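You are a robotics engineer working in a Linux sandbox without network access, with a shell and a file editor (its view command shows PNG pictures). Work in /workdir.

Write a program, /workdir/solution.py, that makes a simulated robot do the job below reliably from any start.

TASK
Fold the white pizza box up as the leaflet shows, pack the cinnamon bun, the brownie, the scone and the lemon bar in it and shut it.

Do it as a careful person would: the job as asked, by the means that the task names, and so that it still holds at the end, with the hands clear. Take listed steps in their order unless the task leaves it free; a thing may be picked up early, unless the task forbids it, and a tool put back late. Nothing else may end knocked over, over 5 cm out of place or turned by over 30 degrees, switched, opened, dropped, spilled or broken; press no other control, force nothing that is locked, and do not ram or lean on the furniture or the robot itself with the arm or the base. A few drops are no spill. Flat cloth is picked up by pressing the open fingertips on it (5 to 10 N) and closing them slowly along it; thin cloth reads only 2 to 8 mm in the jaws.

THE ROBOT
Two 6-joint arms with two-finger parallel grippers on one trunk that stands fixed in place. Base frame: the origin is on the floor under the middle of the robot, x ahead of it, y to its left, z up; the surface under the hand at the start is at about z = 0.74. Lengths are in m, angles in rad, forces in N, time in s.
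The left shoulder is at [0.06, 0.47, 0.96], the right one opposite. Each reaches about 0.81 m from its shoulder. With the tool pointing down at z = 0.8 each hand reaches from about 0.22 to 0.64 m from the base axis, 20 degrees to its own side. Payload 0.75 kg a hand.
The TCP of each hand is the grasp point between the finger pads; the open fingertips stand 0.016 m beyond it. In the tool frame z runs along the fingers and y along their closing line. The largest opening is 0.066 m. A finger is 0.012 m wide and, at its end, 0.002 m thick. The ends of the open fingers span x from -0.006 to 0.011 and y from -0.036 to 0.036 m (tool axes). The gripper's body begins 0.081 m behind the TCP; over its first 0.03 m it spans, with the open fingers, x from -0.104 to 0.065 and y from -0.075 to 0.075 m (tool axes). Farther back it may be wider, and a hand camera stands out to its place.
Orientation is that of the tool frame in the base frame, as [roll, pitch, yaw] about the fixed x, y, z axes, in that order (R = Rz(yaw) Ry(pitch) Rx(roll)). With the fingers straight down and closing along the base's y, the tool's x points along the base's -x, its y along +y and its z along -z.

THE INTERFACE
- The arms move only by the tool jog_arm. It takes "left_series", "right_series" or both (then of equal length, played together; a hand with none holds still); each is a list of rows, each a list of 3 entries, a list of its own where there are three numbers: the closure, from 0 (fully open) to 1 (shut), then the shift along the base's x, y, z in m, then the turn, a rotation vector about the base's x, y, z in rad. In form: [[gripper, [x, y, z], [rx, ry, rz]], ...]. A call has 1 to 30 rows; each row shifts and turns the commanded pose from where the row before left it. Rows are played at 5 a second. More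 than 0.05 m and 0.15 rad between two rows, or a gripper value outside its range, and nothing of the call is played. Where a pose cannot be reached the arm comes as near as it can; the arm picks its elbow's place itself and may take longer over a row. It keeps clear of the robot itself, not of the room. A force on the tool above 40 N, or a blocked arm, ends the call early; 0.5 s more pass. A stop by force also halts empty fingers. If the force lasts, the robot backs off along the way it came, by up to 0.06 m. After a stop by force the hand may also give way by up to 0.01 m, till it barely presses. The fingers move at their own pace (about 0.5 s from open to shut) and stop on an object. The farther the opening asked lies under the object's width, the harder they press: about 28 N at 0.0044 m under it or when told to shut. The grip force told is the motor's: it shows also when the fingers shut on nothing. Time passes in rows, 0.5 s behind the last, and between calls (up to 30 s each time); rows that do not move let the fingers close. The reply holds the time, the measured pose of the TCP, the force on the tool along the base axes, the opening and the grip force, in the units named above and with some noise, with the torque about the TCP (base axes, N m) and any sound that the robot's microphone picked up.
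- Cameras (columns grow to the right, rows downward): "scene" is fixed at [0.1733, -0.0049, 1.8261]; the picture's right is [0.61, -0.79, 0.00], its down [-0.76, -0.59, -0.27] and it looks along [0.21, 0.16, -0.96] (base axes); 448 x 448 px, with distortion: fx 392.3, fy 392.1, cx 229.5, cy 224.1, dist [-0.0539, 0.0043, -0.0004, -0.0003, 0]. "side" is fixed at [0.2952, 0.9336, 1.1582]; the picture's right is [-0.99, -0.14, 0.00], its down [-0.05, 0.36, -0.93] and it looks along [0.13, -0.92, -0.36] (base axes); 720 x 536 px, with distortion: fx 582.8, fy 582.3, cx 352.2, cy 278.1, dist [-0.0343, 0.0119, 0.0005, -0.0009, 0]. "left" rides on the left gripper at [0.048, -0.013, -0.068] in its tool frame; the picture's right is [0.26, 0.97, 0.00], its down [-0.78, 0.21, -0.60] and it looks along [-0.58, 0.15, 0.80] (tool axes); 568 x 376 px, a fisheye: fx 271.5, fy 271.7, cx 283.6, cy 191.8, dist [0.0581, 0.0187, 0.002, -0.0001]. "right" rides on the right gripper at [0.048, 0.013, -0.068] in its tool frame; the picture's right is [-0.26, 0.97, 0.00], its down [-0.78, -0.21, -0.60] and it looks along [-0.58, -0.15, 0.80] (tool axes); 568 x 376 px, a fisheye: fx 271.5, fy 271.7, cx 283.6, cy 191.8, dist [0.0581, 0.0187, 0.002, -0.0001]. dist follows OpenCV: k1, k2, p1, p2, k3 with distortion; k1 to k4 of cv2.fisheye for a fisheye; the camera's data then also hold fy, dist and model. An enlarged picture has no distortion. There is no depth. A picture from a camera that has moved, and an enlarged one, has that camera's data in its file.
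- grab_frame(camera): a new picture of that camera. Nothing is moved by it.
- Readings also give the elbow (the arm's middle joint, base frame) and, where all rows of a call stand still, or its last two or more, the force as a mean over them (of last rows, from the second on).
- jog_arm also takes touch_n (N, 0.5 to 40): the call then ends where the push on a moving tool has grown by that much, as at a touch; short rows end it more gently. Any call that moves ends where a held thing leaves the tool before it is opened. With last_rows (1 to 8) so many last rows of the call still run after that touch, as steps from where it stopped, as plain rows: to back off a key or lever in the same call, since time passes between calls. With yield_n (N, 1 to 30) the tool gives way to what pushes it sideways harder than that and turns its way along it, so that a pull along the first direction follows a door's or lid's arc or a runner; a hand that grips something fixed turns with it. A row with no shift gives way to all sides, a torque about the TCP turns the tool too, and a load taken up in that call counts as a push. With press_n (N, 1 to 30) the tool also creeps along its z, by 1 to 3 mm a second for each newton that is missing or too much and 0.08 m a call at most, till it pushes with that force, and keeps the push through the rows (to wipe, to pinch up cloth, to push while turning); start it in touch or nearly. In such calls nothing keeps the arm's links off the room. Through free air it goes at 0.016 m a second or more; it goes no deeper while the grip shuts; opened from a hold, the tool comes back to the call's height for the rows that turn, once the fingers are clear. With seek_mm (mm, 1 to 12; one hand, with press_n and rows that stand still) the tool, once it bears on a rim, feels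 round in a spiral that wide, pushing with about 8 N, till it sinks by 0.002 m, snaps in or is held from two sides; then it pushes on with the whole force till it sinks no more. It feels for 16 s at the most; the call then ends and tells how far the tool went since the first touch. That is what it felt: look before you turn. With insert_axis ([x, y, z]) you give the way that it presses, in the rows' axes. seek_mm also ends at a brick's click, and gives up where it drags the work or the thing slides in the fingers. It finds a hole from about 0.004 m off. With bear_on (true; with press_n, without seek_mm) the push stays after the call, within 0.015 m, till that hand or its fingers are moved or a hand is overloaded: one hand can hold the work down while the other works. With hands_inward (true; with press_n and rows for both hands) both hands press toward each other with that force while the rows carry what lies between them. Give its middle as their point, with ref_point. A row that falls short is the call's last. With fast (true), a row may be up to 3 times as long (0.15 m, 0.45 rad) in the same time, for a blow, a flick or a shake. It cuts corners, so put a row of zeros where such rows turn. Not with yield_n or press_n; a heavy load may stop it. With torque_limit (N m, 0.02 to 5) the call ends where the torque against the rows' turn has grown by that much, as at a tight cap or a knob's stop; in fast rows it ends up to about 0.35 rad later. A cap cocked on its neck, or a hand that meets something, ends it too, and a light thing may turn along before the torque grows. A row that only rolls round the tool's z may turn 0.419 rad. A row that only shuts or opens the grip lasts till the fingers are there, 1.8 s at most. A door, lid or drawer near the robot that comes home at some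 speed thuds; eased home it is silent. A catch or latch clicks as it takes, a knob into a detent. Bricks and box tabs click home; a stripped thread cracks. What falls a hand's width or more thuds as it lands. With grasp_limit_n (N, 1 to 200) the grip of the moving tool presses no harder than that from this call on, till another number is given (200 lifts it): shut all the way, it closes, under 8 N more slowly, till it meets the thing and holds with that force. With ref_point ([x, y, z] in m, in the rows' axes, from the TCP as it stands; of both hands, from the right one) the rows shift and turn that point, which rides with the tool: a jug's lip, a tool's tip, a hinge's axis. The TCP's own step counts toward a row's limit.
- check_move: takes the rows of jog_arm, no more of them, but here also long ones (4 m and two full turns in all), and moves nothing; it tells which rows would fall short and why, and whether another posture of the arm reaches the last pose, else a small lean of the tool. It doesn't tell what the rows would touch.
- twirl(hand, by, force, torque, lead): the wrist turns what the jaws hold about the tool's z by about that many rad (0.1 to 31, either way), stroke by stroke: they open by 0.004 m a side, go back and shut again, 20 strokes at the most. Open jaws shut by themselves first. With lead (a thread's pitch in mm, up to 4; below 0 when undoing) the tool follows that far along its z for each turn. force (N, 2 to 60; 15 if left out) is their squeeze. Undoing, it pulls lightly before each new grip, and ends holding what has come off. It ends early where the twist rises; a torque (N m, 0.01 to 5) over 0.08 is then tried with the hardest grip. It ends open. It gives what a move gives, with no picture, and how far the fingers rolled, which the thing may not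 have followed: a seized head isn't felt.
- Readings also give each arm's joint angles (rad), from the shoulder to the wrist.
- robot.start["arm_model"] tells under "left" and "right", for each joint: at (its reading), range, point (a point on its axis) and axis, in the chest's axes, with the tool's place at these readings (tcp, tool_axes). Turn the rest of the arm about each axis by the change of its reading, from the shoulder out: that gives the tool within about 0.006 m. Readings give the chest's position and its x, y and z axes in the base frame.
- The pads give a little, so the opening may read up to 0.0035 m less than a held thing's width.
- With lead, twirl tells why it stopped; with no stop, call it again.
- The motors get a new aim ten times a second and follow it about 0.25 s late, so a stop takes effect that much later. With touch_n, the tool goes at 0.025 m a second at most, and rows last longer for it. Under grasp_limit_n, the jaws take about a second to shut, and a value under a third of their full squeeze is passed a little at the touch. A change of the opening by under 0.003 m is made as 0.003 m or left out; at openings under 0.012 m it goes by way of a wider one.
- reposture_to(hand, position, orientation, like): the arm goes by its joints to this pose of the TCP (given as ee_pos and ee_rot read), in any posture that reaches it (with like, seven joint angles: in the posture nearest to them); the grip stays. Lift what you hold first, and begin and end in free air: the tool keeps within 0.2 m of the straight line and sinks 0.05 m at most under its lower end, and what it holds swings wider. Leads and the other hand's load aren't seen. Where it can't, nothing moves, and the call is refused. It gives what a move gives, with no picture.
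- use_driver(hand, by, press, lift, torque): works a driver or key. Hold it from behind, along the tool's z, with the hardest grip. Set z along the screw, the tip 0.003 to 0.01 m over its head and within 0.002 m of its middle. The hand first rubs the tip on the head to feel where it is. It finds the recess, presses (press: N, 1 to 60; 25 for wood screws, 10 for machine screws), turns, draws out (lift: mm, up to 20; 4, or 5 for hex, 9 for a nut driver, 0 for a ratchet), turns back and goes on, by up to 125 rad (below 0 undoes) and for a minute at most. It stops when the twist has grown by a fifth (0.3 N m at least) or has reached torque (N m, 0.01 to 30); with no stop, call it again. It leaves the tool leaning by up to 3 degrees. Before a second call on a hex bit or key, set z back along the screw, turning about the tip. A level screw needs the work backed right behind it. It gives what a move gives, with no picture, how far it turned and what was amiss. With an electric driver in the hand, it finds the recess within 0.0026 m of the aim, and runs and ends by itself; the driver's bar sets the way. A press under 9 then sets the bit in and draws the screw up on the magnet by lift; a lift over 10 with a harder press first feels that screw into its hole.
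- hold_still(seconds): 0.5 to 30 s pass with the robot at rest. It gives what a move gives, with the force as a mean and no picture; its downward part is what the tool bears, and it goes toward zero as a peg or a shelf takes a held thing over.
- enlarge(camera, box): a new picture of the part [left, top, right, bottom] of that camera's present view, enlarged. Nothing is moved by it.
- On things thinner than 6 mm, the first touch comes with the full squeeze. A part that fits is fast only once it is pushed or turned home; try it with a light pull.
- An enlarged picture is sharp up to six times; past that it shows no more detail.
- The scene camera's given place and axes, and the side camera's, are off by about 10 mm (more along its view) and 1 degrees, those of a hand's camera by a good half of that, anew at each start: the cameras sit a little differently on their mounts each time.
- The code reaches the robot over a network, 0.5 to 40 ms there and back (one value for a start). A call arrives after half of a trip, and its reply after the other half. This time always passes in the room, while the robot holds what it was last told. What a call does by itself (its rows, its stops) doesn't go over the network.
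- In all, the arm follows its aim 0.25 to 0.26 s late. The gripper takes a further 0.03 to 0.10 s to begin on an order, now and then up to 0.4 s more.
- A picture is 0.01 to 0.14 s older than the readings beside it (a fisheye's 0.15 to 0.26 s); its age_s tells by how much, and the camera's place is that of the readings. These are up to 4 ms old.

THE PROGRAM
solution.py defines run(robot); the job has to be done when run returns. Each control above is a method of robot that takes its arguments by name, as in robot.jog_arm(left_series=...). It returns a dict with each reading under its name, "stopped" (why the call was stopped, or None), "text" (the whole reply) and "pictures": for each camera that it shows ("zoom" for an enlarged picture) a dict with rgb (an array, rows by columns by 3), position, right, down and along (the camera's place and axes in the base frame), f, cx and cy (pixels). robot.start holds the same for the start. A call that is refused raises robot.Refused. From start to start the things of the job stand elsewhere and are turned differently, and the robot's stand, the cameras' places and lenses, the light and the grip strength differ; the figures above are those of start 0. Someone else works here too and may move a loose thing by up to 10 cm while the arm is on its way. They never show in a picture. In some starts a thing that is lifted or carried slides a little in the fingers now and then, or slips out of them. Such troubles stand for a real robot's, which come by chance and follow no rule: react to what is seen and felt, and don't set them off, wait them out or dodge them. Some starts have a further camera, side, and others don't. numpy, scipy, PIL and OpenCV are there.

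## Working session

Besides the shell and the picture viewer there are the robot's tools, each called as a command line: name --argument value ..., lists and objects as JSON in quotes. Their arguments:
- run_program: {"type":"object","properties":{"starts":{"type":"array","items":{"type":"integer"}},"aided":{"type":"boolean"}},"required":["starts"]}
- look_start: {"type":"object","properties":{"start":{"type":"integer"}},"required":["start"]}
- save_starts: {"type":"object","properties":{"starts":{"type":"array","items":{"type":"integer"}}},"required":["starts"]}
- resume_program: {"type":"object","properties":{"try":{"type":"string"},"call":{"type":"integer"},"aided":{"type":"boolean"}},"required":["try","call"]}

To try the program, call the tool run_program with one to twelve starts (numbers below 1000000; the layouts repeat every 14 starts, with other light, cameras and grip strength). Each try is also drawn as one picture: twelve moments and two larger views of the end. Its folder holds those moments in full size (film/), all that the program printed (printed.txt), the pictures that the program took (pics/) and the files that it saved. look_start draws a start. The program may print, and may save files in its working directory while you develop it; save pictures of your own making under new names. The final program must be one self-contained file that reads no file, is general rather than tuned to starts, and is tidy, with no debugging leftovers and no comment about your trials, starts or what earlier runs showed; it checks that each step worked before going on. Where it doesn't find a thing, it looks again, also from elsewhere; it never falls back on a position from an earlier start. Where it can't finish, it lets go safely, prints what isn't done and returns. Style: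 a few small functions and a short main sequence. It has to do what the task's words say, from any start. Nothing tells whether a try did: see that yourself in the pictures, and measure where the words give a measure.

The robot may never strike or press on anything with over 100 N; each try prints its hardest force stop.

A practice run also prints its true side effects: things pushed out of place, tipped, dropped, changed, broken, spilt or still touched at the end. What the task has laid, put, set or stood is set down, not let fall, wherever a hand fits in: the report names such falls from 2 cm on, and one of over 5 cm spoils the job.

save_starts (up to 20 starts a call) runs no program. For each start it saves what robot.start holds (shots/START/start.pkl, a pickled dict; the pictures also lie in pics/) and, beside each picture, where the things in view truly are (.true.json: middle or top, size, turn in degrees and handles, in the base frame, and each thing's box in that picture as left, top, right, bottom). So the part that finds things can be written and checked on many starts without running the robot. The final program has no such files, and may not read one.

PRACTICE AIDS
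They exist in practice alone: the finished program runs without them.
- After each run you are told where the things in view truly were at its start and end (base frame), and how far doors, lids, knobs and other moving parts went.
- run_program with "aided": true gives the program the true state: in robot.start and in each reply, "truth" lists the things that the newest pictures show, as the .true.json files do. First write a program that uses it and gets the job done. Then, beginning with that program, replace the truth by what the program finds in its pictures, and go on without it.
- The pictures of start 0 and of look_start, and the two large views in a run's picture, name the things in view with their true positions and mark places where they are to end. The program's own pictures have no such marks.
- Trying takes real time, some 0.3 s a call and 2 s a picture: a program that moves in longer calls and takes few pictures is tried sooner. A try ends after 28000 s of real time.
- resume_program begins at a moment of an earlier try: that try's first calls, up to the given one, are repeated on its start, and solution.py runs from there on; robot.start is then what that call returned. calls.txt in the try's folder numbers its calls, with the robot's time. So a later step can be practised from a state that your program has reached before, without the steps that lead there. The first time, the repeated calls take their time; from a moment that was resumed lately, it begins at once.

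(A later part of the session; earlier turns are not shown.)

run_program --starts '[14,15,16,17,18,19,20,21,22,23,24,25]' --aided true

```text
start 14: the program ran to its end; ended at 4 s after 5 calls; force stops 0; side effects: none; picture: runs/056_start14/film.png
truly, at the start (base frame, m): white pizza box middle [0.433, -0.027, 0.741], turned 160.0 degrees; cinnamon bun middle [0.44, 0.375, 0.762], turned 114.0 degrees; white pizza box inside top [0.433, -0.029, 0.743], turned 160.0 degrees; brownie middle [0.475, 0.293, 0.761], turned 120.0 degrees; scone middle [0.392, 0.254, 0.763], turned 134.0 degrees; lemon bar middle [0.356, 0.336, 0.76], turned -161.0 degrees; bun board middle [0.416, 0.315, 0.745], turned -66.0 degrees; white pizza box right side middle [0.337, 0.007, 0.741], turned to -0.0 degrees (shut 90.0, open 0.0); white pizza box right back ear middle [0.302, -0.093, 0.741], turned to 0.0 degrees (shut 90.0, open 0.0); white pizza box back wall middle [0.397, -0.128, 0.741], turned to -0.0 degrees (shut 90.0, open 0.0); white pizza box right front ear middle [0.374, 0.108, 0.741], turned to -0.0 degrees (shut 90.0, open 0.0); white pizza box front wall middle [0.47, 0.074, 0.741], turned to -0.0 degrees (shut 90.0, open 0.0); white pizza box right lid wing middle [0.276, -0.196, 0.741], turned to 0.0 degrees (shut 90.0, open 0.0); white pizza box lid middle [0.363, -0.224, 0.741], turned to 0.0 degrees (shut 90.0, open 0.0); white pizza box left side middle [0.53, -0.061, 0.741], turned to -0.0 degrees (shut 90.0, open 0.0); white pizza box left back ear middle [0.494, -0.162, 0.741], turned to 0.0 degrees (shut 90.0, open 0.0)
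truly, at the end (base frame, m): white pizza box middle [0.433, -0.027, 0.741], turned 160.0 degrees; cinnamon bun middle [0.44, 0.375, 0.762], turned 114.0 degrees; white pizza box inside top [0.433, -0.029, 0.743], turned 160.0 degrees; brownie middle [0.475, 0.293, 0.761], turned 120.0 degrees; scone middle [0.392, 0.254, 0.763], turned 134.0 degrees; lemon bar middle [0.356, 0.336, 0.76], turned -161.0 degrees; white pizza box lid flap middle [0.33, -0.316, 0.741], turned to 0.0 degrees (shut 90.0, open 0.0); bun board middle [0.416, 0.315, 0.745], turned -66.0 degrees; white pizza box right lid wing middle [0.276, -0.196, 0.741], turned to 0.0 degrees (shut 90.0, open 0.0); white pizza box lid middle [0.363, -0.224, 0.741], turned to 0.0 degrees (shut 90.0, open 0.0); white pizza box left lid wing middle [0.448, -0.258, 0.741], turned to 0.0 degrees (shut 90.0, open 0.0)
truly, parts that move: white pizza box right side turns from 90 (shut) to 0 (open) degrees: -0 at the start, -0 to -0 on the way, -0 at the end; white pizza box right back ear turns from 90 (shut) to 0 (open) degrees: 0 at the start, 0 to 0 on the way, 0 at the end; white pizza box back wall turns from 90 (shut) to 0 (open) degrees: -0 at the start, -0 to -0 on the way, -0 at the end; white pizza box right front ear turns from 90 (shut) to 0 (open) degrees: -0 at the start, -0 to -0 on the way, -0 at the end; white pizza box front wall turns from 90 (shut) to 0 (open) degrees: -0 at the start, -0 to -0 on the way, -0 at the end; white pizza box right lid wing turns from 90 (shut) to 0 (open) degrees: 0 at the start, 0 to 0 on the way, 0 at the end; white pizza box lid turns from 90 (shut) to 0 (open) degrees: 0 at the start, 0 to 0 on the way, 0 at the end; white pizza box left side turns from 90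 (shut) to 0 (open) degrees: -0 at the start, -0 to -0 on the way, -0 at the end
3.6 [ 0.1 -0.7  2.1 -0.   1.7  0.1]

start 15: the program ran to its end; ended at 4 s after 5 calls; force stops 0; side effects: none; picture: runs/056_start15/film.png
truly, at the start (base frame, m): white pizza box middle [0.39, 0.006, 0.741], turned 180.0 degrees; cinnamon bun middle [0.442, 0.301, 0.762], turned 17.0 degrees; white pizza box inside top [0.39, 0.004, 0.743], turned 180.0 degrees; brownie middle [0.356, 0.277, 0.761], turned 23.0 degrees; scone middle [0.328, 0.365, 0.763], turned 37.0 degrees; lemon bar middle [0.414, 0.39, 0.76], turned 102.0 degrees; white pizza box right side middle [0.287, 0.006, 0.741], turned to -0.0 degrees (shut 90.0, open 0.0); white pizza box right front ear middle [0.288, 0.114, 0.741], turned to -0.0 degrees (shut 90.0, open 0.0); white pizza box front wall middle [0.39, 0.113, 0.741], turned to -0.0 degrees (shut 90.0, open 0.0); white pizza box right back ear middle [0.287, -0.101, 0.741], turned to 0.0 degrees (shut 90.0, open 0.0); white pizza box wall top middle [0.39, 0.142, 0.741], turned to -0.0 degrees (shut 90.0, open 0.0); white pizza box back wall middle [0.389, -0.101, 0.741], turned to -0.0 degrees (shut 90.0, open 0.0); white pizza box inner wall middle [0.39, 0.171, 0.741], turned to 0.0 degrees (shut 90.0, open 0.0); white pizza box left side middle [0.492, 0.006, 0.741], turned to -0.0 degrees (shut 90.0, open 0.0); bun board middle [0.385, 0.333, 0.745], turned -163.0 degrees; white pizza box left front ear middle [0.492, 0.114, 0.741], turned to -0.0 degrees (shut 90.0, open 0.0)
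truly, at the end (base frame, m): white pizza box middle [0.39, 0.006, 0.741], turned 180.0 degrees; cinnamon bun middle [0.442, 0.301, 0.762], turned 17.0 degrees; white pizza box inside top [0.39, 0.004, 0.743], turned 180.0 degrees; brownie middle [0.356, 0.277, 0.761], turned 23.0 degrees; scone middle [0.328, 0.365, 0.763], turned 37.0 degrees; lemon bar middle [0.414, 0.39, 0.76], turned 102.0 degrees; bun board middle [0.385, 0.333, 0.745], turned -163.0 degrees; white pizza box lid flap middle [0.389, -0.3, 0.741], turned to 0.0 degrees (shut 90.0, open 0.0); white pizza box right lid wing middle [0.298, -0.206, 0.741], turned to 0.0 degrees (shut 90.0, open 0.0); white pizza box lid middle [0.389, -0.203, 0.741], turned to 0.0 degrees (shut 90.0, open 0.0)
truly, parts that move: white pizza box right side turns from 90 (shut) to 0 (open) degrees: -0 at the start, -0 to -0 on the way, -0 at the end; white pizza box right front ear turns from 90 (shut) to 0 (open) degrees: -0 at the start, -0 to -0 on the way, -0 at the end; white pizza box front wall turns from 90 (shut) to 0 (open) degrees: -0 at the start, -0 to -0 on the way, -0 at the end; white pizza box right back ear turns from 90 (shut) to 0 (open) degrees: 0 at the start, 0 to 0 on the way, 0 at the end; white pizza box wall top turns from 90 (shut) to 0 (open) degrees: -0 at the start, -0 to -0 on the way, -0 at the end; white pizza box back wall turns from 90 (shut) to 0 (open) degrees: -0 at the start, -0 to -0 on the way, -0 at the end; white pizza box inner wall turns from 90 (shut) to 0 (open) degrees: 0 at the start, 0 to 0 on the way, 0 at the end; white pizza box left side turns from 90 (shut) to 0 (open) degrees: -0 at the start, -0 to -0 on the way, -0 at the end
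3.6 [ 0.1 -0.7  2.1 -0.   1.7  0.1]

start 16: the program ran to its end; ended at 4 s after 5 calls; force stops 0; side effects: none; picture: runs/056_start16/film.png
truly, at the start (base frame, m): white pizza box middle [0.418, -0.05, 0.741], turned 150.0 degrees; cinnamon bun middle [0.378, 0.405, 0.762], turned 90.0 degrees; white pizza box inside top [0.417, -0.051, 0.743], turned 150.0 degrees; brownie middle [0.376, 0.316, 0.761], turned 96.0 degrees; scone middle [0.284, 0.315, 0.763], turned 110.0 degrees; lemon bar middle [0.285, 0.404, 0.76], turned 175.0 degrees; white pizza box right side middle [0.329, 0.002, 0.741], turned to -0.0 degrees (shut 90.0, open 0.0); white pizza box right front ear middle [0.384, 0.094, 0.741], turned to -0.0 degrees (shut 90.0, open 0.0); white pizza box right back ear middle [0.275, -0.09, 0.741], turned to 0.0 degrees (shut 90.0, open 0.0); white pizza box front wall middle [0.472, 0.043, 0.741], turned to -0.0 degrees (shut 90.0, open 0.0); white pizza box back wall middle [0.363, -0.143, 0.741], turned to -0.0 degrees (shut 90.0, open 0.0); bun board middle [0.331, 0.36, 0.745], turned -90.0 degrees; white pizza box wall top middle [0.486, 0.067, 0.741], turned to -0.0 degrees (shut 90.0, open 0.0); white pizza box right lid wing middle [0.231, -0.187, 0.741], turned to 0.0 degrees (shut 90.0, open 0.0); white pizza box inner wall middle [0.501, 0.092, 0.741], turned to 0.0 degrees (shut 90.0, open 0.0); white pizza box left side middle [0.506, -0.102, 0.741], turned to -0.0 degrees (shut 90.0, open 0.0)
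truly, at the end (base frame, m): white pizza box middle [0.418, -0.05, 0.741], turned 150.0 degrees; cinnamon bun middle [0.378, 0.405, 0.762], turned 90.0 degrees; white pizza box inside top [0.417, -0.051, 0.743], turned 150.0 degrees; brownie middle [0.376, 0.316, 0.761], turned 96.0 degrees; scone middle [0.284, 0.315, 0.763], turned 110.0 degrees; lemon bar middle [0.285, 0.404, 0.76], turned 175.0 degrees; bun board middle [0.331, 0.36, 0.745], turned -90.0 degrees; white pizza box lid flap middle [0.262, -0.314, 0.741], turned to 0.0 degrees (shut 90.0, open 0.0); white pizza box lid middle [0.312, -0.23, 0.741], turned to 0.0 degrees (shut 90.0, open 0.0); white pizza box left lid wing middle [0.389, -0.28, 0.741], turned to 0.0 degrees (shut 90.0, open 0.0); white pizza box right lid wing middle [0.231, -0.187, 0.741], turned to 0.0 degrees (shut 90.0, open 0.0); towel middle [0.518, 0.535, 0.756], its own corners [[0.572, 0.636, 0.745], [0.435, 0.614, 0.742], [0.442, 0.417, 0.743], [0.594, 0.466, 0.741]], 26% lying open
truly, parts that move: white pizza box right side turns from 90 (shut) to 0 (open) degrees: -0 at the start, -0 to -0 on the way, -0 at the end; white pizza box right front ear turns from 90 (shut) to 0 (open) degrees: -0 at the start, -0 to -0 on the way, -0 at the end; white pizza box right back ear turns from 90 (shut) to 0 (open) degrees: 0 at the start, 0 to 0 on the way, 0 at the end; white pizza box front wall turns from 90 (shut) to 0 (open) degrees: -0 at the start, -0 to -0 on the way, -0 at the end; white pizza box back wall turns from 90 (shut) to 0 (open) degrees: -0 at the start, -0 to -0 on the way, -0 at the end; white pizza box wall top turns from 90 (shut) to 0 (open) degrees: -0 at the start, -0 to -0 on the way, -0 at the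 end; white pizza box right lid wing turns from 90 (shut) to 0 (open) degrees: 0 at the start, 0 to 0 on the way, 0 at the end; white pizza box inner wall turns from 90 (shut) to 0 (open) degrees: 0 at the start, 0 to 0 on the way, 0 at the end
3.6 [ 0.1 -0.7  2.1 -0.   1.7  0.1]

start 17: the program ran to its end; ended at 4 s after 5 calls; force stops 0; side effects: none; picture: runs/056_start17/film.png
truly, at the start (base frame, m): white pizza box middle [0.4, -0.003, 0.741], turned -151.0 degrees; cinnamon bun middle [0.484, 0.324, 0.762], turned 89.0 degrees; white pizza box inside top [0.401, -0.004, 0.743], turned -151.0 degrees; brownie middle [0.481, 0.235, 0.761], turned 95.0 degrees; scone middle [0.389, 0.236, 0.763], turned 109.0 degrees; lemon bar middle [0.391, 0.325, 0.76], turned 174.0 degrees; white pizza box right front ear middle [0.258, 0.041, 0.741], turned to -0.0 degrees (shut 90.0, open 0.0); white pizza box right side middle [0.311, -0.053, 0.741], turned to -0.0 degrees (shut 90.0, open 0.0); white pizza box front wall middle [0.347, 0.091, 0.741], turned to -0.0 degrees (shut 90.0, open 0.0); white pizza box wall top middle [0.333, 0.116, 0.741], turned to -0.0 degrees (shut 90.0, open 0.0); white pizza box inner wall middle [0.319, 0.141, 0.741], turned to -0.0 degrees (shut 90.0, open 0.0); white pizza box right back ear middle [0.364, -0.146, 0.741], turned to 0.0 degrees (shut 90.0, open 0.0); white pizza box back wall middle [0.453, -0.096, 0.741], turned to -0.0 degrees (shut 90.0, open 0.0); white pizza box left front ear middle [0.436, 0.141, 0.741], turned to -0.0 degrees (shut 90.0, open 0.0); white pizza box left side middle [0.489, 0.048, 0.741], turned to -0.0 degrees (shut 90.0, open 0.0); bun board middle [0.437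, 0.28, 0.745], turned -91.0 degrees
truly, at the end (base frame, m): white pizza box middle [0.4, -0.003, 0.741], turned -151.0 degrees; cinnamon bun middle [0.484, 0.324, 0.762], turned 89.0 degrees; white pizza box inside top [0.401, -0.004, 0.743], turned -151.0 degrees; brownie middle [0.481, 0.235, 0.761], turned 95.0 degrees; scone middle [0.389, 0.236, 0.763], turned 109.0 degrees; lemon bar middle [0.391, 0.325, 0.76], turned 174.0 degrees; bun board middle [0.437, 0.28, 0.745], turned -91.0 degrees; white pizza box right lid wing middle [0.424, -0.233, 0.741], turned to 0.0 degrees (shut 90.0, open 0.0)
truly, parts that move: white pizza box right front ear turns from 90 (shut) to 0 (open) degrees: -0 at the start, -0 to -0 on the way, -0 at the end; white pizza box right side turns from 90 (shut) to 0 (open) degrees: -0 at the start, -0 to -0 on the way, -0 at the end; white pizza box front wall turns from 90 (shut) to 0 (open) degrees: -0 at the start, -0 to -0 on the way, -0 at the end; white pizza box wall top turns from 90 (shut) to 0 (open) degrees: -0 at the start, -0 to -0 on the way, -0 at the end; white pizza box inner wall turns from 90 (shut) to 0 (open) degrees: -0 at the start, -0 to -0 on the way, -0 at the end; white pizza box right back ear turns from 90 (shut) to 0 (open) degrees: 0 at the start, 0 to 0 on the way, 0 at the end; white pizza box back wall turns from 90 (shut) to 0 (open) degrees: -0 at the start, -0 to -0 on the way, -0 at the end; white pizza box left front ear turns from 90 (shut) to 0 (open) degrees: -0 at the start, -0 to -0 on the way, -0 at the end
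3.6 [ 0.1 -0.7  2.1 -0.   1.7  0.1]

start 18: the program ran to its end; ended at 4 s after 5 calls; force stops 0; side effects: none; picture: runs/056_start18/film.png
truly, at the start (base frame, m): white pizza box middle [0.369, -0.051, 0.741], turned -174.0 degrees; cinnamon bun middle [0.473, 0.325, 0.762], turned 91.0 degrees; white pizza box inside top [0.369, -0.053, 0.743], turned -174.0 degrees; brownie middle [0.473, 0.236, 0.761], turned 97.0 degrees; scone middle [0.381, 0.233, 0.763], turned 111.0 degrees; lemon bar middle [0.38, 0.322, 0.76], turned 176.0 degrees; white pizza box right front ear middle [0.256, 0.044, 0.741], turned to -0.0 degrees (shut 90.0, open 0.0); white pizza box front wall middle [0.357, 0.055, 0.741], turned to -0.0 degrees (shut 90.0, open 0.0); white pizza box right side middle [0.268, -0.063, 0.741], turned to -0.0 degrees (shut 90.0, open 0.0); white pizza box wall top middle [0.354, 0.084, 0.741], turned to -0.0 degrees (shut 90.0, open 0.0); white pizza box inner wall middle [0.351, 0.112, 0.741], turned to 0.0 degrees (shut 90.0, open 0.0); white pizza box left front ear middle [0.459, 0.067, 0.741], turned to -0.0 degrees (shut 90.0, open 0.0); white pizza box right back ear middle [0.28, -0.169, 0.741], turned to 0.0 degrees (shut 90.0, open 0.0); white pizza box left side middle [0.471, -0.04, 0.741], turned to -0.0 degrees (shut 90.0, open 0.0); bun board middle [0.427, 0.279, 0.745], turned -89.0 degrees; white pizza box back wall middle [0.381, -0.158, 0.741], turned to -0.0 degrees (shut 90.0, open 0.0)
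truly, at the end (base frame, m): white pizza box middle [0.369, -0.051, 0.741], turned -174.0 degrees; cinnamon bun middle [0.473, 0.325, 0.762], turned 91.0 degrees; white pizza box inside top [0.369, -0.053, 0.743], turned -174.0 degrees; brownie middle [0.473, 0.236, 0.761], turned 97.0 degrees; scone middle [0.381, 0.233, 0.763], turned 111.0 degrees; lemon bar middle [0.38, 0.322, 0.76], turned 176.0 degrees; white pizza box right lid wing middle [0.302, -0.273, 0.741], turned to 0.0 degrees (shut 90.0, open 0.0); white pizza box lid flap middle [0.403, -0.356, 0.741], turned to 0.0 degrees (shut 90.0, open 0.0); white pizza box lid middle [0.392, -0.259, 0.741], turned to 0.0 degrees (shut 90.0, open 0.0); bun board middle [0.427, 0.279, 0.745], turned -89.0 degrees; white pizza box right back ear middle [0.28, -0.169, 0.741], turned to 0.0 degrees (shut 90.0, open 0.0)
truly, parts that move: white pizza box right front ear turns from 90 (shut) to 0 (open) degrees: -0 at the start, -0 to -0 on the way, -0 at the end; white pizza box front wall turns from 90 (shut) to 0 (open) degrees: -0 at the start, -0 to -0 on the way, -0 at the end; white pizza box right side turns from 90 (shut) to 0 (open) degrees: -0 at the start, -0 to -0 on the way, -0 at the end; white pizza box wall top turns from 90 (shut) to 0 (open) degrees: -0 at the start, -0 to -0 on the way, -0 at the end; white pizza box inner wall turns from 90 (shut) to 0 (open) degrees: 0 at the start, 0 to 0 on the way, 0 at the end; white pizza box left front ear turns from 90 (shut) to 0 (open) degrees: -0 at the start, -0 to -0 on the way, -0 at the end; white pizza box right back ear turns from 90 (shut) to 0 (open) degrees: 0 at the start, 0 to 0 on the way, 0 at the end; white pizza box left side turns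 from 90 (shut) to 0 (open) degrees: -0 at the start, -0 to -0 on the way, -0 at the end
3.8 [ 0.1 -0.7  2.1 -0.   1.7  0.1]

start 19: the program ran to its end; ended at 4 s after 5 calls; force stops 0; side effects: none; picture: runs/056_start19/film.png
truly, at the start (base frame, m): white pizza box middle [0.471, -0.064, 0.741], turned -162.0 degrees; cinnamon bun middle [0.458, 0.333, 0.762], turned 99.0 degrees; white pizza box inside top [0.471, -0.066, 0.743], turned -162.0 degrees; brownie middle [0.47, 0.245, 0.761], turned 105.0 degrees; scone middle [0.379, 0.23, 0.763], turned 119.0 degrees; lemon bar middle [0.366, 0.318, 0.76], turned -176.0 degrees; white pizza box right front ear middle [0.34, 0.006, 0.741], turned to -0.0 degrees (shut 90.0, open 0.0); white pizza box right side middle [0.374, -0.096, 0.741], turned to -0.0 degrees (shut 90.0, open 0.0); bun board middle [0.418, 0.281, 0.745], turned -81.0 degrees; white pizza box front wall middle [0.437, 0.038, 0.741], turned to -0.0 degrees (shut 90.0, open 0.0); white pizza box wall top middle [0.428, 0.065, 0.741], turned to -0.0 degrees (shut 90.0, open 0.0); white pizza box inner wall middle [0.419, 0.092, 0.741], turned to 0.0 degrees (shut 90.0, open 0.0); white pizza box right back ear middle [0.408, -0.198, 0.741], turned to 0.0 degrees (shut 90.0, open 0.0); towel middle [0.618, 0.485, 0.756], its own corners [[0.672, 0.586, 0.745], [0.535, 0.565, 0.742], [0.542, 0.367, 0.743], [0.694, 0.416, 0.741]], 26% lying open; white pizza box back wall middle [0.505, -0.166, 0.741], turned to -0.0 degrees (shut 90.0, open 0.0); white pizza box left front ear middle [0.534, 0.07, 0.741], turned to -0.0 degrees (shut 90.0, open 0.0)
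truly, at the end (base frame, m): white pizza box middle [0.471, -0.064, 0.741], turned -162.0 degrees; cinnamon bun middle [0.458, 0.333, 0.762], turned 99.0 degrees; white pizza box inside top [0.471, -0.066, 0.743], turned -162.0 degrees; brownie middle [0.47, 0.245, 0.761], turned 105.0 degrees; scone middle [0.379, 0.23, 0.763], turned 119.0 degrees; lemon bar middle [0.366, 0.318, 0.76], turned -176.0 degrees; bun board middle [0.418, 0.281, 0.745], turned -81.0 degrees; white pizza box right lid wing middle [0.451, -0.295, 0.741], turned to 0.0 degrees (shut 90.0, open 0.0)
truly, parts that move: white pizza box right front ear turns from 90 (shut) to 0 (open) degrees: -0 at the start, -0 to -0 on the way, -0 at the end; white pizza box right side turns from 90 (shut) to 0 (open) degrees: -0 at the start, -0 to -0 on the way, -0 at the end; white pizza box front wall turns from 90 (shut) to 0 (open) degrees: -0 at the start, -0 to -0 on the way, -0 at the end; white pizza box wall top turns from 90 (shut) to 0 (open) degrees: -0 at the start, -0 to -0 on the way, -0 at the end; white pizza box inner wall turns from 90 (shut) to 0 (open) degrees: 0 at the start, 0 to 0 on the way, 0 at the end; white pizza box right back ear turns from 90 (shut) to 0 (open) degrees: 0 at the start, 0 to 0 on the way, 0 at the end; white pizza box back wall turns from 90 (shut) to 0 (open) degrees: -0 at the start, -0 to -0 on the way, -0 at the end; white pizza box left front ear turns from 90 (shut) to 0 (open) degrees: -0 at the start, -0 to -0 on the way, -0 at the end
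3.8 [ 0.1 -0.7  2.1 -0.   1.7  0.1]

start 20: the program ran to its end; ended at 4 s after 5 calls; force stops 0; side effects: none; picture: runs/056_start20/film.png
truly, at the start (base frame, m): white pizza box middle [0.449, -0.088, 0.741], turned 157.0 degrees; cinnamon bun middle [0.328, 0.352, 0.762], turned -176.0 degrees; white pizza box inside top [0.448, -0.09, 0.743], turned 157.0 degrees; brownie middle [0.417, 0.355, 0.761], turned -170.0 degrees; scone middle [0.424, 0.264, 0.763], turned -156.0 degrees; lemon bar middle [0.335, 0.259, 0.76], turned -91.0 degrees; white pizza box right side middle [0.355, -0.048, 0.741], turned to -0.0 degrees (shut 90.0, open 0.0); white pizza box right front ear middle [0.397, 0.05, 0.741], turned to -0.0 degrees (shut 90.0, open 0.0); white pizza box right back ear middle [0.313, -0.147, 0.741], turned to 0.0 degrees (shut 90.0, open 0.0); bun board middle [0.376, 0.308, 0.745], turned 4.0 degrees; white pizza box front wall middle [0.491, 0.01, 0.741], turned to -0.0 degrees (shut 90.0, open 0.0); white pizza box back wall middle [0.407, -0.187, 0.741], turned to -0.0 degrees (shut 90.0, open 0.0); white pizza box wall top middle [0.503, 0.037, 0.741], turned to -0.0 degrees (shut 90.0, open 0.0); white pizza box right lid wing middle [0.281, -0.248, 0.741], turned to 0.0 degrees (shut 90.0, open 0.0); white pizza box inner wall middle [0.514, 0.063, 0.741], turned to 0.0 degrees (shut 90.0, open 0.0); white pizza box lid middle [0.367, -0.281, 0.741], turned to 0.0 degrees (shut 90.0, open 0.0)
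truly, at the end (base frame, m): white pizza box middle [0.449, -0.088, 0.741], turned 157.0 degrees; cinnamon bun middle [0.328, 0.352, 0.762], turned -176.0 degrees; white pizza box inside top [0.448, -0.09, 0.743], turned 157.0 degrees; brownie middle [0.417, 0.355, 0.761], turned -170.0 degrees; scone middle [0.424, 0.264, 0.763], turned -156.0 degrees; lemon bar middle [0.335, 0.259, 0.76], turned -91.0 degrees; white pizza box lid flap middle [0.329, -0.37, 0.741], turned to 0.0 degrees (shut 90.0, open 0.0); bun board middle [0.376, 0.308, 0.745], turned 4.0 degrees; white pizza box right lid wing middle [0.281, -0.248, 0.741], turned to 0.0 degrees (shut 90.0, open 0.0); white pizza box lid middle [0.367, -0.281, 0.741], turned to 0.0 degrees (shut 90.0, open 0.0); white pizza box left lid wing middle [0.45, -0.32, 0.741], turned to 0.0 degrees (shut 90.0, open 0.0)
truly, parts that move: white pizza box right side turns from 90 (shut) to 0 (open) degrees: -0 at the start, -0 to -0 on the way, -0 at the end; white pizza box right front ear turns from 90 (shut) to 0 (open) degrees: -0 at the start, -0 to -0 on the way, -0 at the end; white pizza box right back ear turns from 90 (shut) to 0 (open) degrees: 0 at the start, 0 to 0 on the way, 0 at the end; white pizza box front wall turns from 90 (shut) to 0 (open) degrees: -0 at the start, -0 to -0 on the way, -0 at the end; white pizza box back wall turns from 90 (shut) to 0 (open) degrees: -0 at the start, -0 to -0 on the way, -0 at the end; white pizza box wall top turns from 90 (shut) to 0 (open) degrees: -0 at the start, -0 to -0 on the way, -0 at the end; white pizza box right lid wing turns from 90 (shut) to 0 (open) degrees: 0 at the start, 0 to 0 on the way, 0 at the end; white pizza box inner wall turns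 from 90 (shut) to 0 (open) degrees: 0 at the start, 0 to 0 on the way, 0 at the end
3.7 [ 0.1 -0.7  2.1 -0.   1.7  0.1]

start 21: the program ran to its end; ended at 4 s after 5 calls; force stops 0; side effects: none; picture: runs/056_start21/film.png
truly, at the start (base frame, m): white pizza box middle [0.447, -0.067, 0.741], turned 160.0 degrees; cinnamon bun middle [0.484, 0.341, 0.762], turned 87.0 degrees; white pizza box inside top [0.446, -0.068, 0.743], turned 160.0 degrees; brownie middle [0.478, 0.252, 0.761], turned 93.0 degrees; scone middle [0.386, 0.256, 0.763], turned 107.0 degrees; lemon bar middle [0.391, 0.345, 0.76], turned 172.0 degrees; white pizza box right side middle [0.351, -0.031, 0.741], turned to -0.0 degrees (shut 90.0, open 0.0); bun board middle [0.435, 0.298, 0.745], turned -93.0 degrees; white pizza box right back ear middle [0.314, -0.132, 0.741], turned to 0.0 degrees (shut 90.0, open 0.0); white pizza box right front ear middle [0.388, 0.069, 0.741], turned to -0.0 degrees (shut 90.0, open 0.0); white pizza box back wall middle [0.41, -0.167, 0.741], turned to -0.0 degrees (shut 90.0, open 0.0); white pizza box front wall middle [0.484, 0.034, 0.741], turned to -0.0 degrees (shut 90.0, open 0.0); white pizza box wall top middle [0.494, 0.061, 0.741], turned to -0.0 degrees (shut 90.0, open 0.0); white pizza box right lid wing middle [0.288, -0.234, 0.741], turned to 0.0 degrees (shut 90.0, open 0.0); white pizza box left side middle [0.543, -0.102, 0.741], turned to -0.0 degrees (shut 90.0, open 0.0); white pizza box inner wall middle [0.504, 0.088, 0.741], turned to 0.0 degrees (shut 90.0, open 0.0)
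truly, at the end (base frame, m): white pizza box middle [0.447, -0.067, 0.741], turned 160.0 degrees; cinnamon bun middle [0.484, 0.341, 0.762], turned 87.0 degrees; white pizza box inside top [0.446, -0.068, 0.743], turned 160.0 degrees; brownie middle [0.478, 0.252, 0.761], turned 93.0 degrees; scone middle [0.386, 0.256, 0.763], turned 107.0 degrees; lemon bar middle [0.391, 0.345, 0.76], turned 172.0 degrees; white pizza box lid flap middle [0.341, -0.354, 0.741], turned to 0.0 degrees (shut 90.0, open 0.0); white pizza box right lid wing middle [0.288, -0.234, 0.741], turned to 0.0 degrees (shut 90.0, open 0.0); white pizza box lid middle [0.375, -0.263, 0.741], turned to 0.0 degrees (shut 90.0, open 0.0); bun board middle [0.435, 0.298, 0.745], turned -93.0 degrees; white pizza box left lid wing middle [0.46, -0.298, 0.741], turned to 0.0 degrees (shut 90.0, open 0.0)
truly, parts that move: white pizza box right side turns from 90 (shut) to 0 (open) degrees: -0 at the start, -0 to -0 on the way, -0 at the end; white pizza box right back ear turns from 90 (shut) to 0 (open) degrees: 0 at the start, 0 to 0 on the way, 0 at the end; white pizza box right front ear turns from 90 (shut) to 0 (open) degrees: -0 at the start, -0 to -0 on the way, -0 at the end; white pizza box back wall turns from 90 (shut) to 0 (open) degrees: -0 at the start, -0 to -0 on the way, -0 at the end; white pizza box front wall turns from 90 (shut) to 0 (open) degrees: -0 at the start, -0 to -0 on the way, -0 at the end; white pizza box wall top turns from 90 (shut) to 0 (open) degrees: -0 at the start, -0 to -0 on the way, -0 at the end; white pizza box right lid wing turns from 90 (shut) to 0 (open) degrees: 0 at the start, 0 to 0 on the way, 0 at the end; white pizza box left side turns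 from 90 (shut) to 0 (open) degrees: -0 at the start, -0 to -0 on the way, -0 at the end
3.7 [ 0.1 -0.7  2.1 -0.   1.7  0.1]

start 22: the program ran to its end; ended at 4 s after 5 calls; force stops 0; side effects: none; picture: runs/056_start22/film.png
truly, at the start (base frame, m): white pizza box middle [0.35, -0.124, 0.741], turned 142.0 degrees; cinnamon bun middle [0.597, 0.025, 0.762], turned -32.0 degrees; white pizza box inside top [0.349, -0.125, 0.743], turned 142.0 degrees; brownie middle [0.522, 0.074, 0.761], turned -26.0 degrees; scone middle [0.57, 0.152, 0.763], turned -12.0 degrees; lemon bar middle [0.645, 0.104, 0.76], turned 53.0 degrees; white pizza box left side middle [0.43, -0.187, 0.741], turned to -0.0 degrees (shut 90.0, open 0.0); white pizza box left back ear middle [0.363, -0.271, 0.741], turned to 0.0 degrees (shut 90.0, open 0.0); white pizza box back wall middle [0.283, -0.208, 0.741], turned to -0.0 degrees (shut 90.0, open 0.0); white pizza box left front ear middle [0.497, -0.103, 0.741], turned to -0.0 degrees (shut 90.0, open 0.0); white pizza box front wall middle [0.417, -0.04, 0.741], turned to -0.0 degrees (shut 90.0, open 0.0); white pizza box left lid wing middle [0.29, -0.347, 0.741], turned to 0.0 degrees (shut 90.0, open 0.0); white pizza box wall top middle [0.435, -0.017, 0.741], turned to -0.0 degrees (shut 90.0, open 0.0); white pizza box lid middle [0.22, -0.288, 0.741], turned to 0.0 degrees (shut 90.0, open 0.0); white pizza box right side middle [0.27, -0.06, 0.741], turned to -0.0 degrees (shut 90.0, open 0.0); white pizza box inner wall middle [0.452, 0.005, 0.741], turned to 0.0 degrees (shut 90.0, open 0.0)
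truly, at the end (base frame, m): white pizza box middle [0.35, -0.124, 0.741], turned 142.0 degrees; cinnamon bun middle [0.597, 0.025, 0.762], turned -32.0 degrees; white pizza box inside top [0.349, -0.125, 0.743], turned 142.0 degrees; brownie middle [0.522, 0.074, 0.761], turned -26.0 degrees; scone middle [0.57, 0.152, 0.763], turned -12.0 degrees; lemon bar middle [0.645, 0.104, 0.76], turned 53.0 degrees; white pizza box lid flap middle [0.159, -0.364, 0.741], turned to 0.0 degrees (shut 90.0, open 0.0); white pizza box left lid wing middle [0.29, -0.347, 0.741], turned to 0.0 degrees (shut 90.0, open 0.0); white pizza box lid middle [0.22, -0.288, 0.741], turned to 0.0 degrees (shut 90.0, open 0.0); white pizza box left back ear middle [0.363, -0.271, 0.741], turned to 0.0 degrees (shut 90.0, open 0.0); white pizza box right lid wing middle [0.146, -0.233, 0.741], turned to 0.0 degrees (shut 90.0, open 0.0); white pizza box back wall middle [0.283, -0.208, 0.741], turned to -0.0 degrees (shut 90.0, open 0.0)
truly, parts that move: white pizza box left side turns from 90 (shut) to 0 (open) degrees: -0 at the start, -0 to -0 on the way, -0 at the end; white pizza box left back ear turns from 90 (shut) to 0 (open) degrees: 0 at the start, 0 to 0 on the way, 0 at the end; white pizza box back wall turns from 90 (shut) to 0 (open) degrees: -0 at the start, -0 to -0 on the way, -0 at the end; white pizza box left front ear turns from 90 (shut) to 0 (open) degrees: -0 at the start, -0 to -0 on the way, -0 at the end; white pizza box front wall turns from 90 (shut) to 0 (open) degrees: -0 at the start, -0 to -0 on the way, -0 at the end; white pizza box left lid wing turns from 90 (shut) to 0 (open) degrees: 0 at the start, 0 to 0 on the way, 0 at the end; white pizza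 box wall top turns from 90 (shut) to 0 (open) degrees: -0 at the start, -0 to -0 on the way, -0 at the end; white pizza box lid turns from 90 (shut) to 0 (open) degrees: 0 at the start, 0 to 0 on the way, 0 at the end
3.5 [ 0.1 -0.7  2.1 -0.   1.7  0.1]

start 23: the program ran to its end; ended at 4 s after 5 calls; force stops 0; side effects: none; picture: runs/056_start23/film.png
truly, at the start (base frame, m): white pizza box middle [0.325, -0.183, 0.741], turned 167.0 degrees; cinnamon bun middle [0.576, 0.044, 0.762], turned -36.0 degrees; white pizza box inside top [0.325, -0.185, 0.743], turned 167.0 degrees; brownie middle [0.506, 0.098, 0.761], turned -30.0 degrees; scone middle [0.559, 0.173, 0.763], turned -16.0 degrees; lemon bar middle [0.631, 0.12, 0.76], turned 49.0 degrees; white pizza box front wall middle [0.35, -0.079, 0.741], turned to -0.0 degrees (shut 90.0, open 0.0); white pizza box wall top middle [0.356, -0.05, 0.741], turned to -0.0 degrees (shut 90.0, open 0.0); white pizza box right side middle [0.226, -0.16, 0.741], turned to -0.0 degrees (shut 90.0, open 0.0); white pizza box right front ear middle [0.25, -0.055, 0.741], turned to -0.0 degrees (shut 90.0, open 0.0); white pizza box left side middle [0.425, -0.206, 0.741], turned to -0.0 degrees (shut 90.0, open 0.0); white pizza box inner wall middle [0.363, -0.023, 0.741], turned to 0.0 degrees (shut 90.0, open 0.0); white pizza box left front ear middle [0.449, -0.101, 0.741], turned to -0.0 degrees (shut 90.0, open 0.0); white pizza box back wall middle [0.301, -0.288, 0.741], turned to -0.0 degrees (shut 90.0, open 0.0); white pizza box right back ear middle [0.202, -0.264, 0.741], turned to 0.0 degrees (shut 90.0, open 0.0); white pizza box left back ear middle [0.4, -0.31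, 0.741], turned to 0.0 degrees (shut 90.0, open 0.0)
truly, at the end (base frame, m): white pizza box middle [0.325, -0.183, 0.741], turned 167.0 degrees; cinnamon bun middle [0.576, 0.044, 0.762], turned -36.0 degrees; white pizza box inside top [0.325, -0.185, 0.743], turned 167.0 degrees; brownie middle [0.506, 0.098, 0.761], turned -30.0 degrees; scone middle [0.559, 0.173, 0.763], turned -16.0 degrees; lemon bar middle [0.631, 0.12, 0.76], turned 49.0 degrees; white pizza box lid flap middle [0.256, -0.482, 0.741], turned to 0.0 degrees (shut 90.0, open 0.0); white pizza box lid middle [0.278, -0.387, 0.741], turned to 0.0 degrees (shut 90.0, open 0.0); white pizza box right lid wing middle [0.188, -0.369, 0.741], turned to 0.0 degrees (shut 90.0, open 0.0); white pizza box left lid wing middle [0.366, -0.411, 0.741], turned to 0.0 degrees (shut 90.0, open 0.0); white pizza box back wall middle [0.301, -0.288, 0.741], turned to -0.0 degrees (shut 90.0, open 0.0); white pizza box right back ear middle [0.202, -0.264, 0.741], turned to 0.0 degrees (shut 90.0, open 0.0); white pizza box left back ear middle [0.4, -0.31, 0.741], turned to 0.0 degrees (shut 90.0, open 0.0); box leaflet middle [0.587, -0.429, 0.873], turned -121.0 degrees; white pizza box right side middle [0.226, -0.16, 0.741], turned to -0.0 degrees (shut 90.0, open 0.0)
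truly, parts that move: white pizza box front wall turns from 90 (shut) to 0 (open) degrees: -0 at the start, -0 to -0 on the way, -0 at the end; white pizza box wall top turns from 90 (shut) to 0 (open) degrees: -0 at the start, -0 to -0 on the way, -0 at the end; white pizza box right side turns from 90 (shut) to 0 (open) degrees: -0 at the start, -0 to -0 on the way, -0 at the end; white pizza box right front ear turns from 90 (shut) to 0 (open) degrees: -0 at the start, -0 to -0 on the way, -0 at the end; white pizza box left side turns from 90 (shut) to 0 (open) degrees: -0 at the start, -0 to -0 on the way, -0 at the end; white pizza box inner wall turns from 90 (shut) to 0 (open) degrees: 0 at the start, 0 to 0 on the way, 0 at the end; white pizza box left front ear turns from 90 (shut) to 0 (open) degrees: -0 at the start, -0 to -0 on the way, -0 at the end; white pizza box back wall turns from 90 (shut) to 0 (open) degrees: -0 at the start, -0 to -0 on the way, -0 at the end
3.6 [ 0.1 -0.7  2.1 -0.   1.7  0.1]

start 24: the program ran to its end; ended at 4 s after 5 calls; force stops 0; side effects: none; picture: runs/056_start24/film.png
truly, at the start (base frame, m): white pizza box middle [0.37, -0.252, 0.741], turned 115.0 degrees; cinnamon bun middle [0.512, -0.048, 0.762], turned -34.0 degrees; white pizza box inside top [0.368, -0.252, 0.743], turned 115.0 degrees; brownie middle [0.44, 0.004, 0.761], turned -28.0 degrees; scone middle [0.49, 0.081, 0.763], turned -14.0 degrees; lemon bar middle [0.563, 0.03, 0.76], turned 51.0 degrees; bun board middle [0.501, 0.016, 0.745], turned 146.0 degrees; white pizza box back wall middle [0.273, -0.297, 0.741], turned to -0.0 degrees (shut 90.0, open 0.0); white pizza box left side middle [0.413, -0.344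, 0.741], turned to -0.0 degrees (shut 90.0, open 0.0); white pizza box right side middle [0.326, -0.159, 0.741], turned to -0.0 degrees (shut 90.0, open 0.0); white pizza box right front ear middle [0.424, -0.114, 0.741], turned to -0.0 degrees (shut 90.0, open 0.0); white pizza box left back ear middle [0.316, -0.389, 0.741], turned to 0.0 degrees (shut 90.0, open 0.0); white pizza box front wall middle [0.467, -0.206, 0.741], turned to -0.0 degrees (shut 90.0, open 0.0); white pizza box right back ear middle [0.23, -0.204, 0.741], turned to 0.0 degrees (shut 90.0, open 0.0); white pizza box left front ear middle [0.51, -0.298, 0.741], turned to -0.0 degrees (shut 90.0, open 0.0); white pizza box wall top middle [0.493, -0.194, 0.741], turned to -0.0 degrees (shut 90.0, open 0.0)
truly, at the end (base frame, m): white pizza box middle [0.37, -0.252, 0.741], turned 115.0 degrees; cinnamon bun middle [0.512, -0.048, 0.762], turned -34.0 degrees; white pizza box inside top [0.368, -0.252, 0.743], turned 115.0 degrees; brownie middle [0.44, 0.004, 0.761], turned -28.0 degrees; scone middle [0.49, 0.081, 0.763], turned -14.0 degrees; lemon bar middle [0.563, 0.03, 0.76], turned 51.0 degrees; white pizza box left lid wing middle [0.216, -0.425, 0.741], turned to 0.0 degrees (shut 90.0, open 0.0); white pizza box left back ear middle [0.316, -0.389, 0.741], turned to 0.0 degrees (shut 90.0, open 0.0); white pizza box lid middle [0.18, -0.34, 0.741], turned to 0.0 degrees (shut 90.0, open 0.0); white pizza box lid flap middle [0.092, -0.381, 0.741], turned to 0.0 degrees (shut 90.0, open 0.0); white pizza box back wall middle [0.273, -0.297, 0.741], turned to -0.0 degrees (shut 90.0, open 0.0); white pizza box right lid wing middle [0.138, -0.258, 0.741], turned to 0.0 degrees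 (shut 90.0, open 0.0); box leaflet middle [0.531, -0.487, 0.873], turned -137.0 degrees; white pizza box left side middle [0.413, -0.344, 0.741], turned to -0.0 degrees (shut 90.0, open 0.0); white pizza box right back ear middle [0.23, -0.204, 0.741], turned to 0.0 degrees (shut 90.0, open 0.0)
truly, parts that move: white pizza box back wall turns from 90 (shut) to 0 (open) degrees: -0 at the start, -0 to -0 on the way, -0 at the end; white pizza box left side turns from 90 (shut) to 0 (open) degrees: -0 at the start, -0 to -0 on the way, -0 at the end; white pizza box right side turns from 90 (shut) to 0 (open) degrees: -0 at the start, -0 to -0 on the way, -0 at the end; white pizza box right front ear turns from 90 (shut) to 0 (open) degrees: -0 at the start, -0 to -0 on the way, -0 at the end; white pizza box left back ear turns from 90 (shut) to 0 (open) degrees: 0 at the start, 0 to 0 on the way, 0 at the end; white pizza box front wall turns from 90 (shut) to 0 (open) degrees: -0 at the start, -0 to -0 on the way, -0 at the end; white pizza box right back ear turns from 90 (shut) to 0 (open) degrees: 0 at the start, 0 to 0 on the way, 0 at the end; white pizza box left front ear turns from 90 (shut) to 0 (open) degrees: -0 at the start, -0 to -0 on the way, -0 at the end
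3.6 [ 0.1 -0.7  2.1 -0.   1.7  0.1]

start 25: the program ran to its end; ended at 4 s after 5 calls; force stops 0; side effects: none; picture: runs/056_start25/film.png
truly, at the start (base frame, m): white pizza box middle [0.386, -0.029, 0.741], turned 171.0 degrees; cinnamon bun middle [0.267, 0.449, 0.762], turned -171.0 degrees; white pizza box inside top [0.386, -0.03, 0.743], turned 171.0 degrees; brownie middle [0.355, 0.46, 0.761], turned -165.0 degrees; scone middle [0.37, 0.37, 0.763], turned -151.0 degrees; lemon bar middle [0.282, 0.357, 0.76], turned -86.0 degrees; white pizza box right side middle [0.285, -0.013, 0.741], turned to -0.0 degrees (shut 90.0, open 0.0); white pizza box right front ear middle [0.302, 0.093, 0.741], turned to -0.0 degrees (shut 90.0, open 0.0); white pizza box front wall middle [0.403, 0.077, 0.741], turned to -0.0 degrees (shut 90.0, open 0.0); white pizza box right back ear middle [0.269, -0.118, 0.741], turned to 0.0 degrees (shut 90.0, open 0.0); white pizza box wall top middle [0.407, 0.106, 0.741], turned to -0.0 degrees (shut 90.0, open 0.0); white pizza box inner wall middle [0.411, 0.134, 0.741], turned to 0.0 degrees (shut 90.0, open 0.0); white pizza box back wall middle [0.369, -0.135, 0.741], turned to -0.0 degrees (shut 90.0, open 0.0); white pizza box left side middle [0.487, -0.044, 0.741], turned to -0.0 degrees (shut 90.0, open 0.0); white pizza box left front ear middle [0.503, 0.062, 0.741], turned to -0.0 degrees (shut 90.0, open 0.0); bun board middle [0.318, 0.409, 0.745], turned 9.0 degrees
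truly, at the end (base frame, m): white pizza box middle [0.386, -0.029, 0.741], turned 171.0 degrees; cinnamon bun middle [0.267, 0.449, 0.762], turned -171.0 degrees; white pizza box inside top [0.386, -0.03, 0.743], turned 171.0 degrees; brownie middle [0.355, 0.46, 0.761], turned -165.0 degrees; scone middle [0.37, 0.37, 0.763], turned -151.0 degrees; lemon bar middle [0.282, 0.357, 0.76], turned -86.0 degrees; bun board middle [0.318, 0.409, 0.745], turned 9.0 degrees; white pizza box lid flap middle [0.339, -0.332, 0.741], turned to 0.0 degrees (shut 90.0, open 0.0); white pizza box right lid wing middle [0.263, -0.224, 0.741], turned to 0.0 degrees (shut 90.0, open 0.0); white pizza box lid middle [0.354, -0.235, 0.741], turned to 0.0 degrees (shut 90.0, open 0.0)
truly, parts that move: white pizza box right side turns from 90 (shut) to 0 (open) degrees: -0 at the start, -0 to -0 on the way, -0 at the end; white pizza box right front ear turns from 90 (shut) to 0 (open) degrees: -0 at the start, -0 to -0 on the way, -0 at the end; white pizza box front wall turns from 90 (shut) to 0 (open) degrees: -0 at the start, -0 to -0 on the way, -0 at the end; white pizza box right back ear turns from 90 (shut) to 0 (open) degrees: 0 at the start, 0 to 0 on the way, 0 at the end; white pizza box wall top turns from 90 (shut) to 0 (open) degrees: -0 at the start, -0 to -0 on the way, -0 at the end; white pizza box inner wall turns from 90 (shut) to 0 (open) degrees: 0 at the start, 0 to 0 on the way, 0 at the end; white pizza box back wall turns from 90 (shut) to 0 (open) degrees: -0 at the start, -0 to -0 on the way, -0 at the end; white pizza box left side turns from 90 (shut) to 0 (open) degrees: -0 at the start, -0 to -0 on the way, -0 at the end
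3.5 [ 0.1 -0.7  2.1 -0.   1.7  0.1]
```

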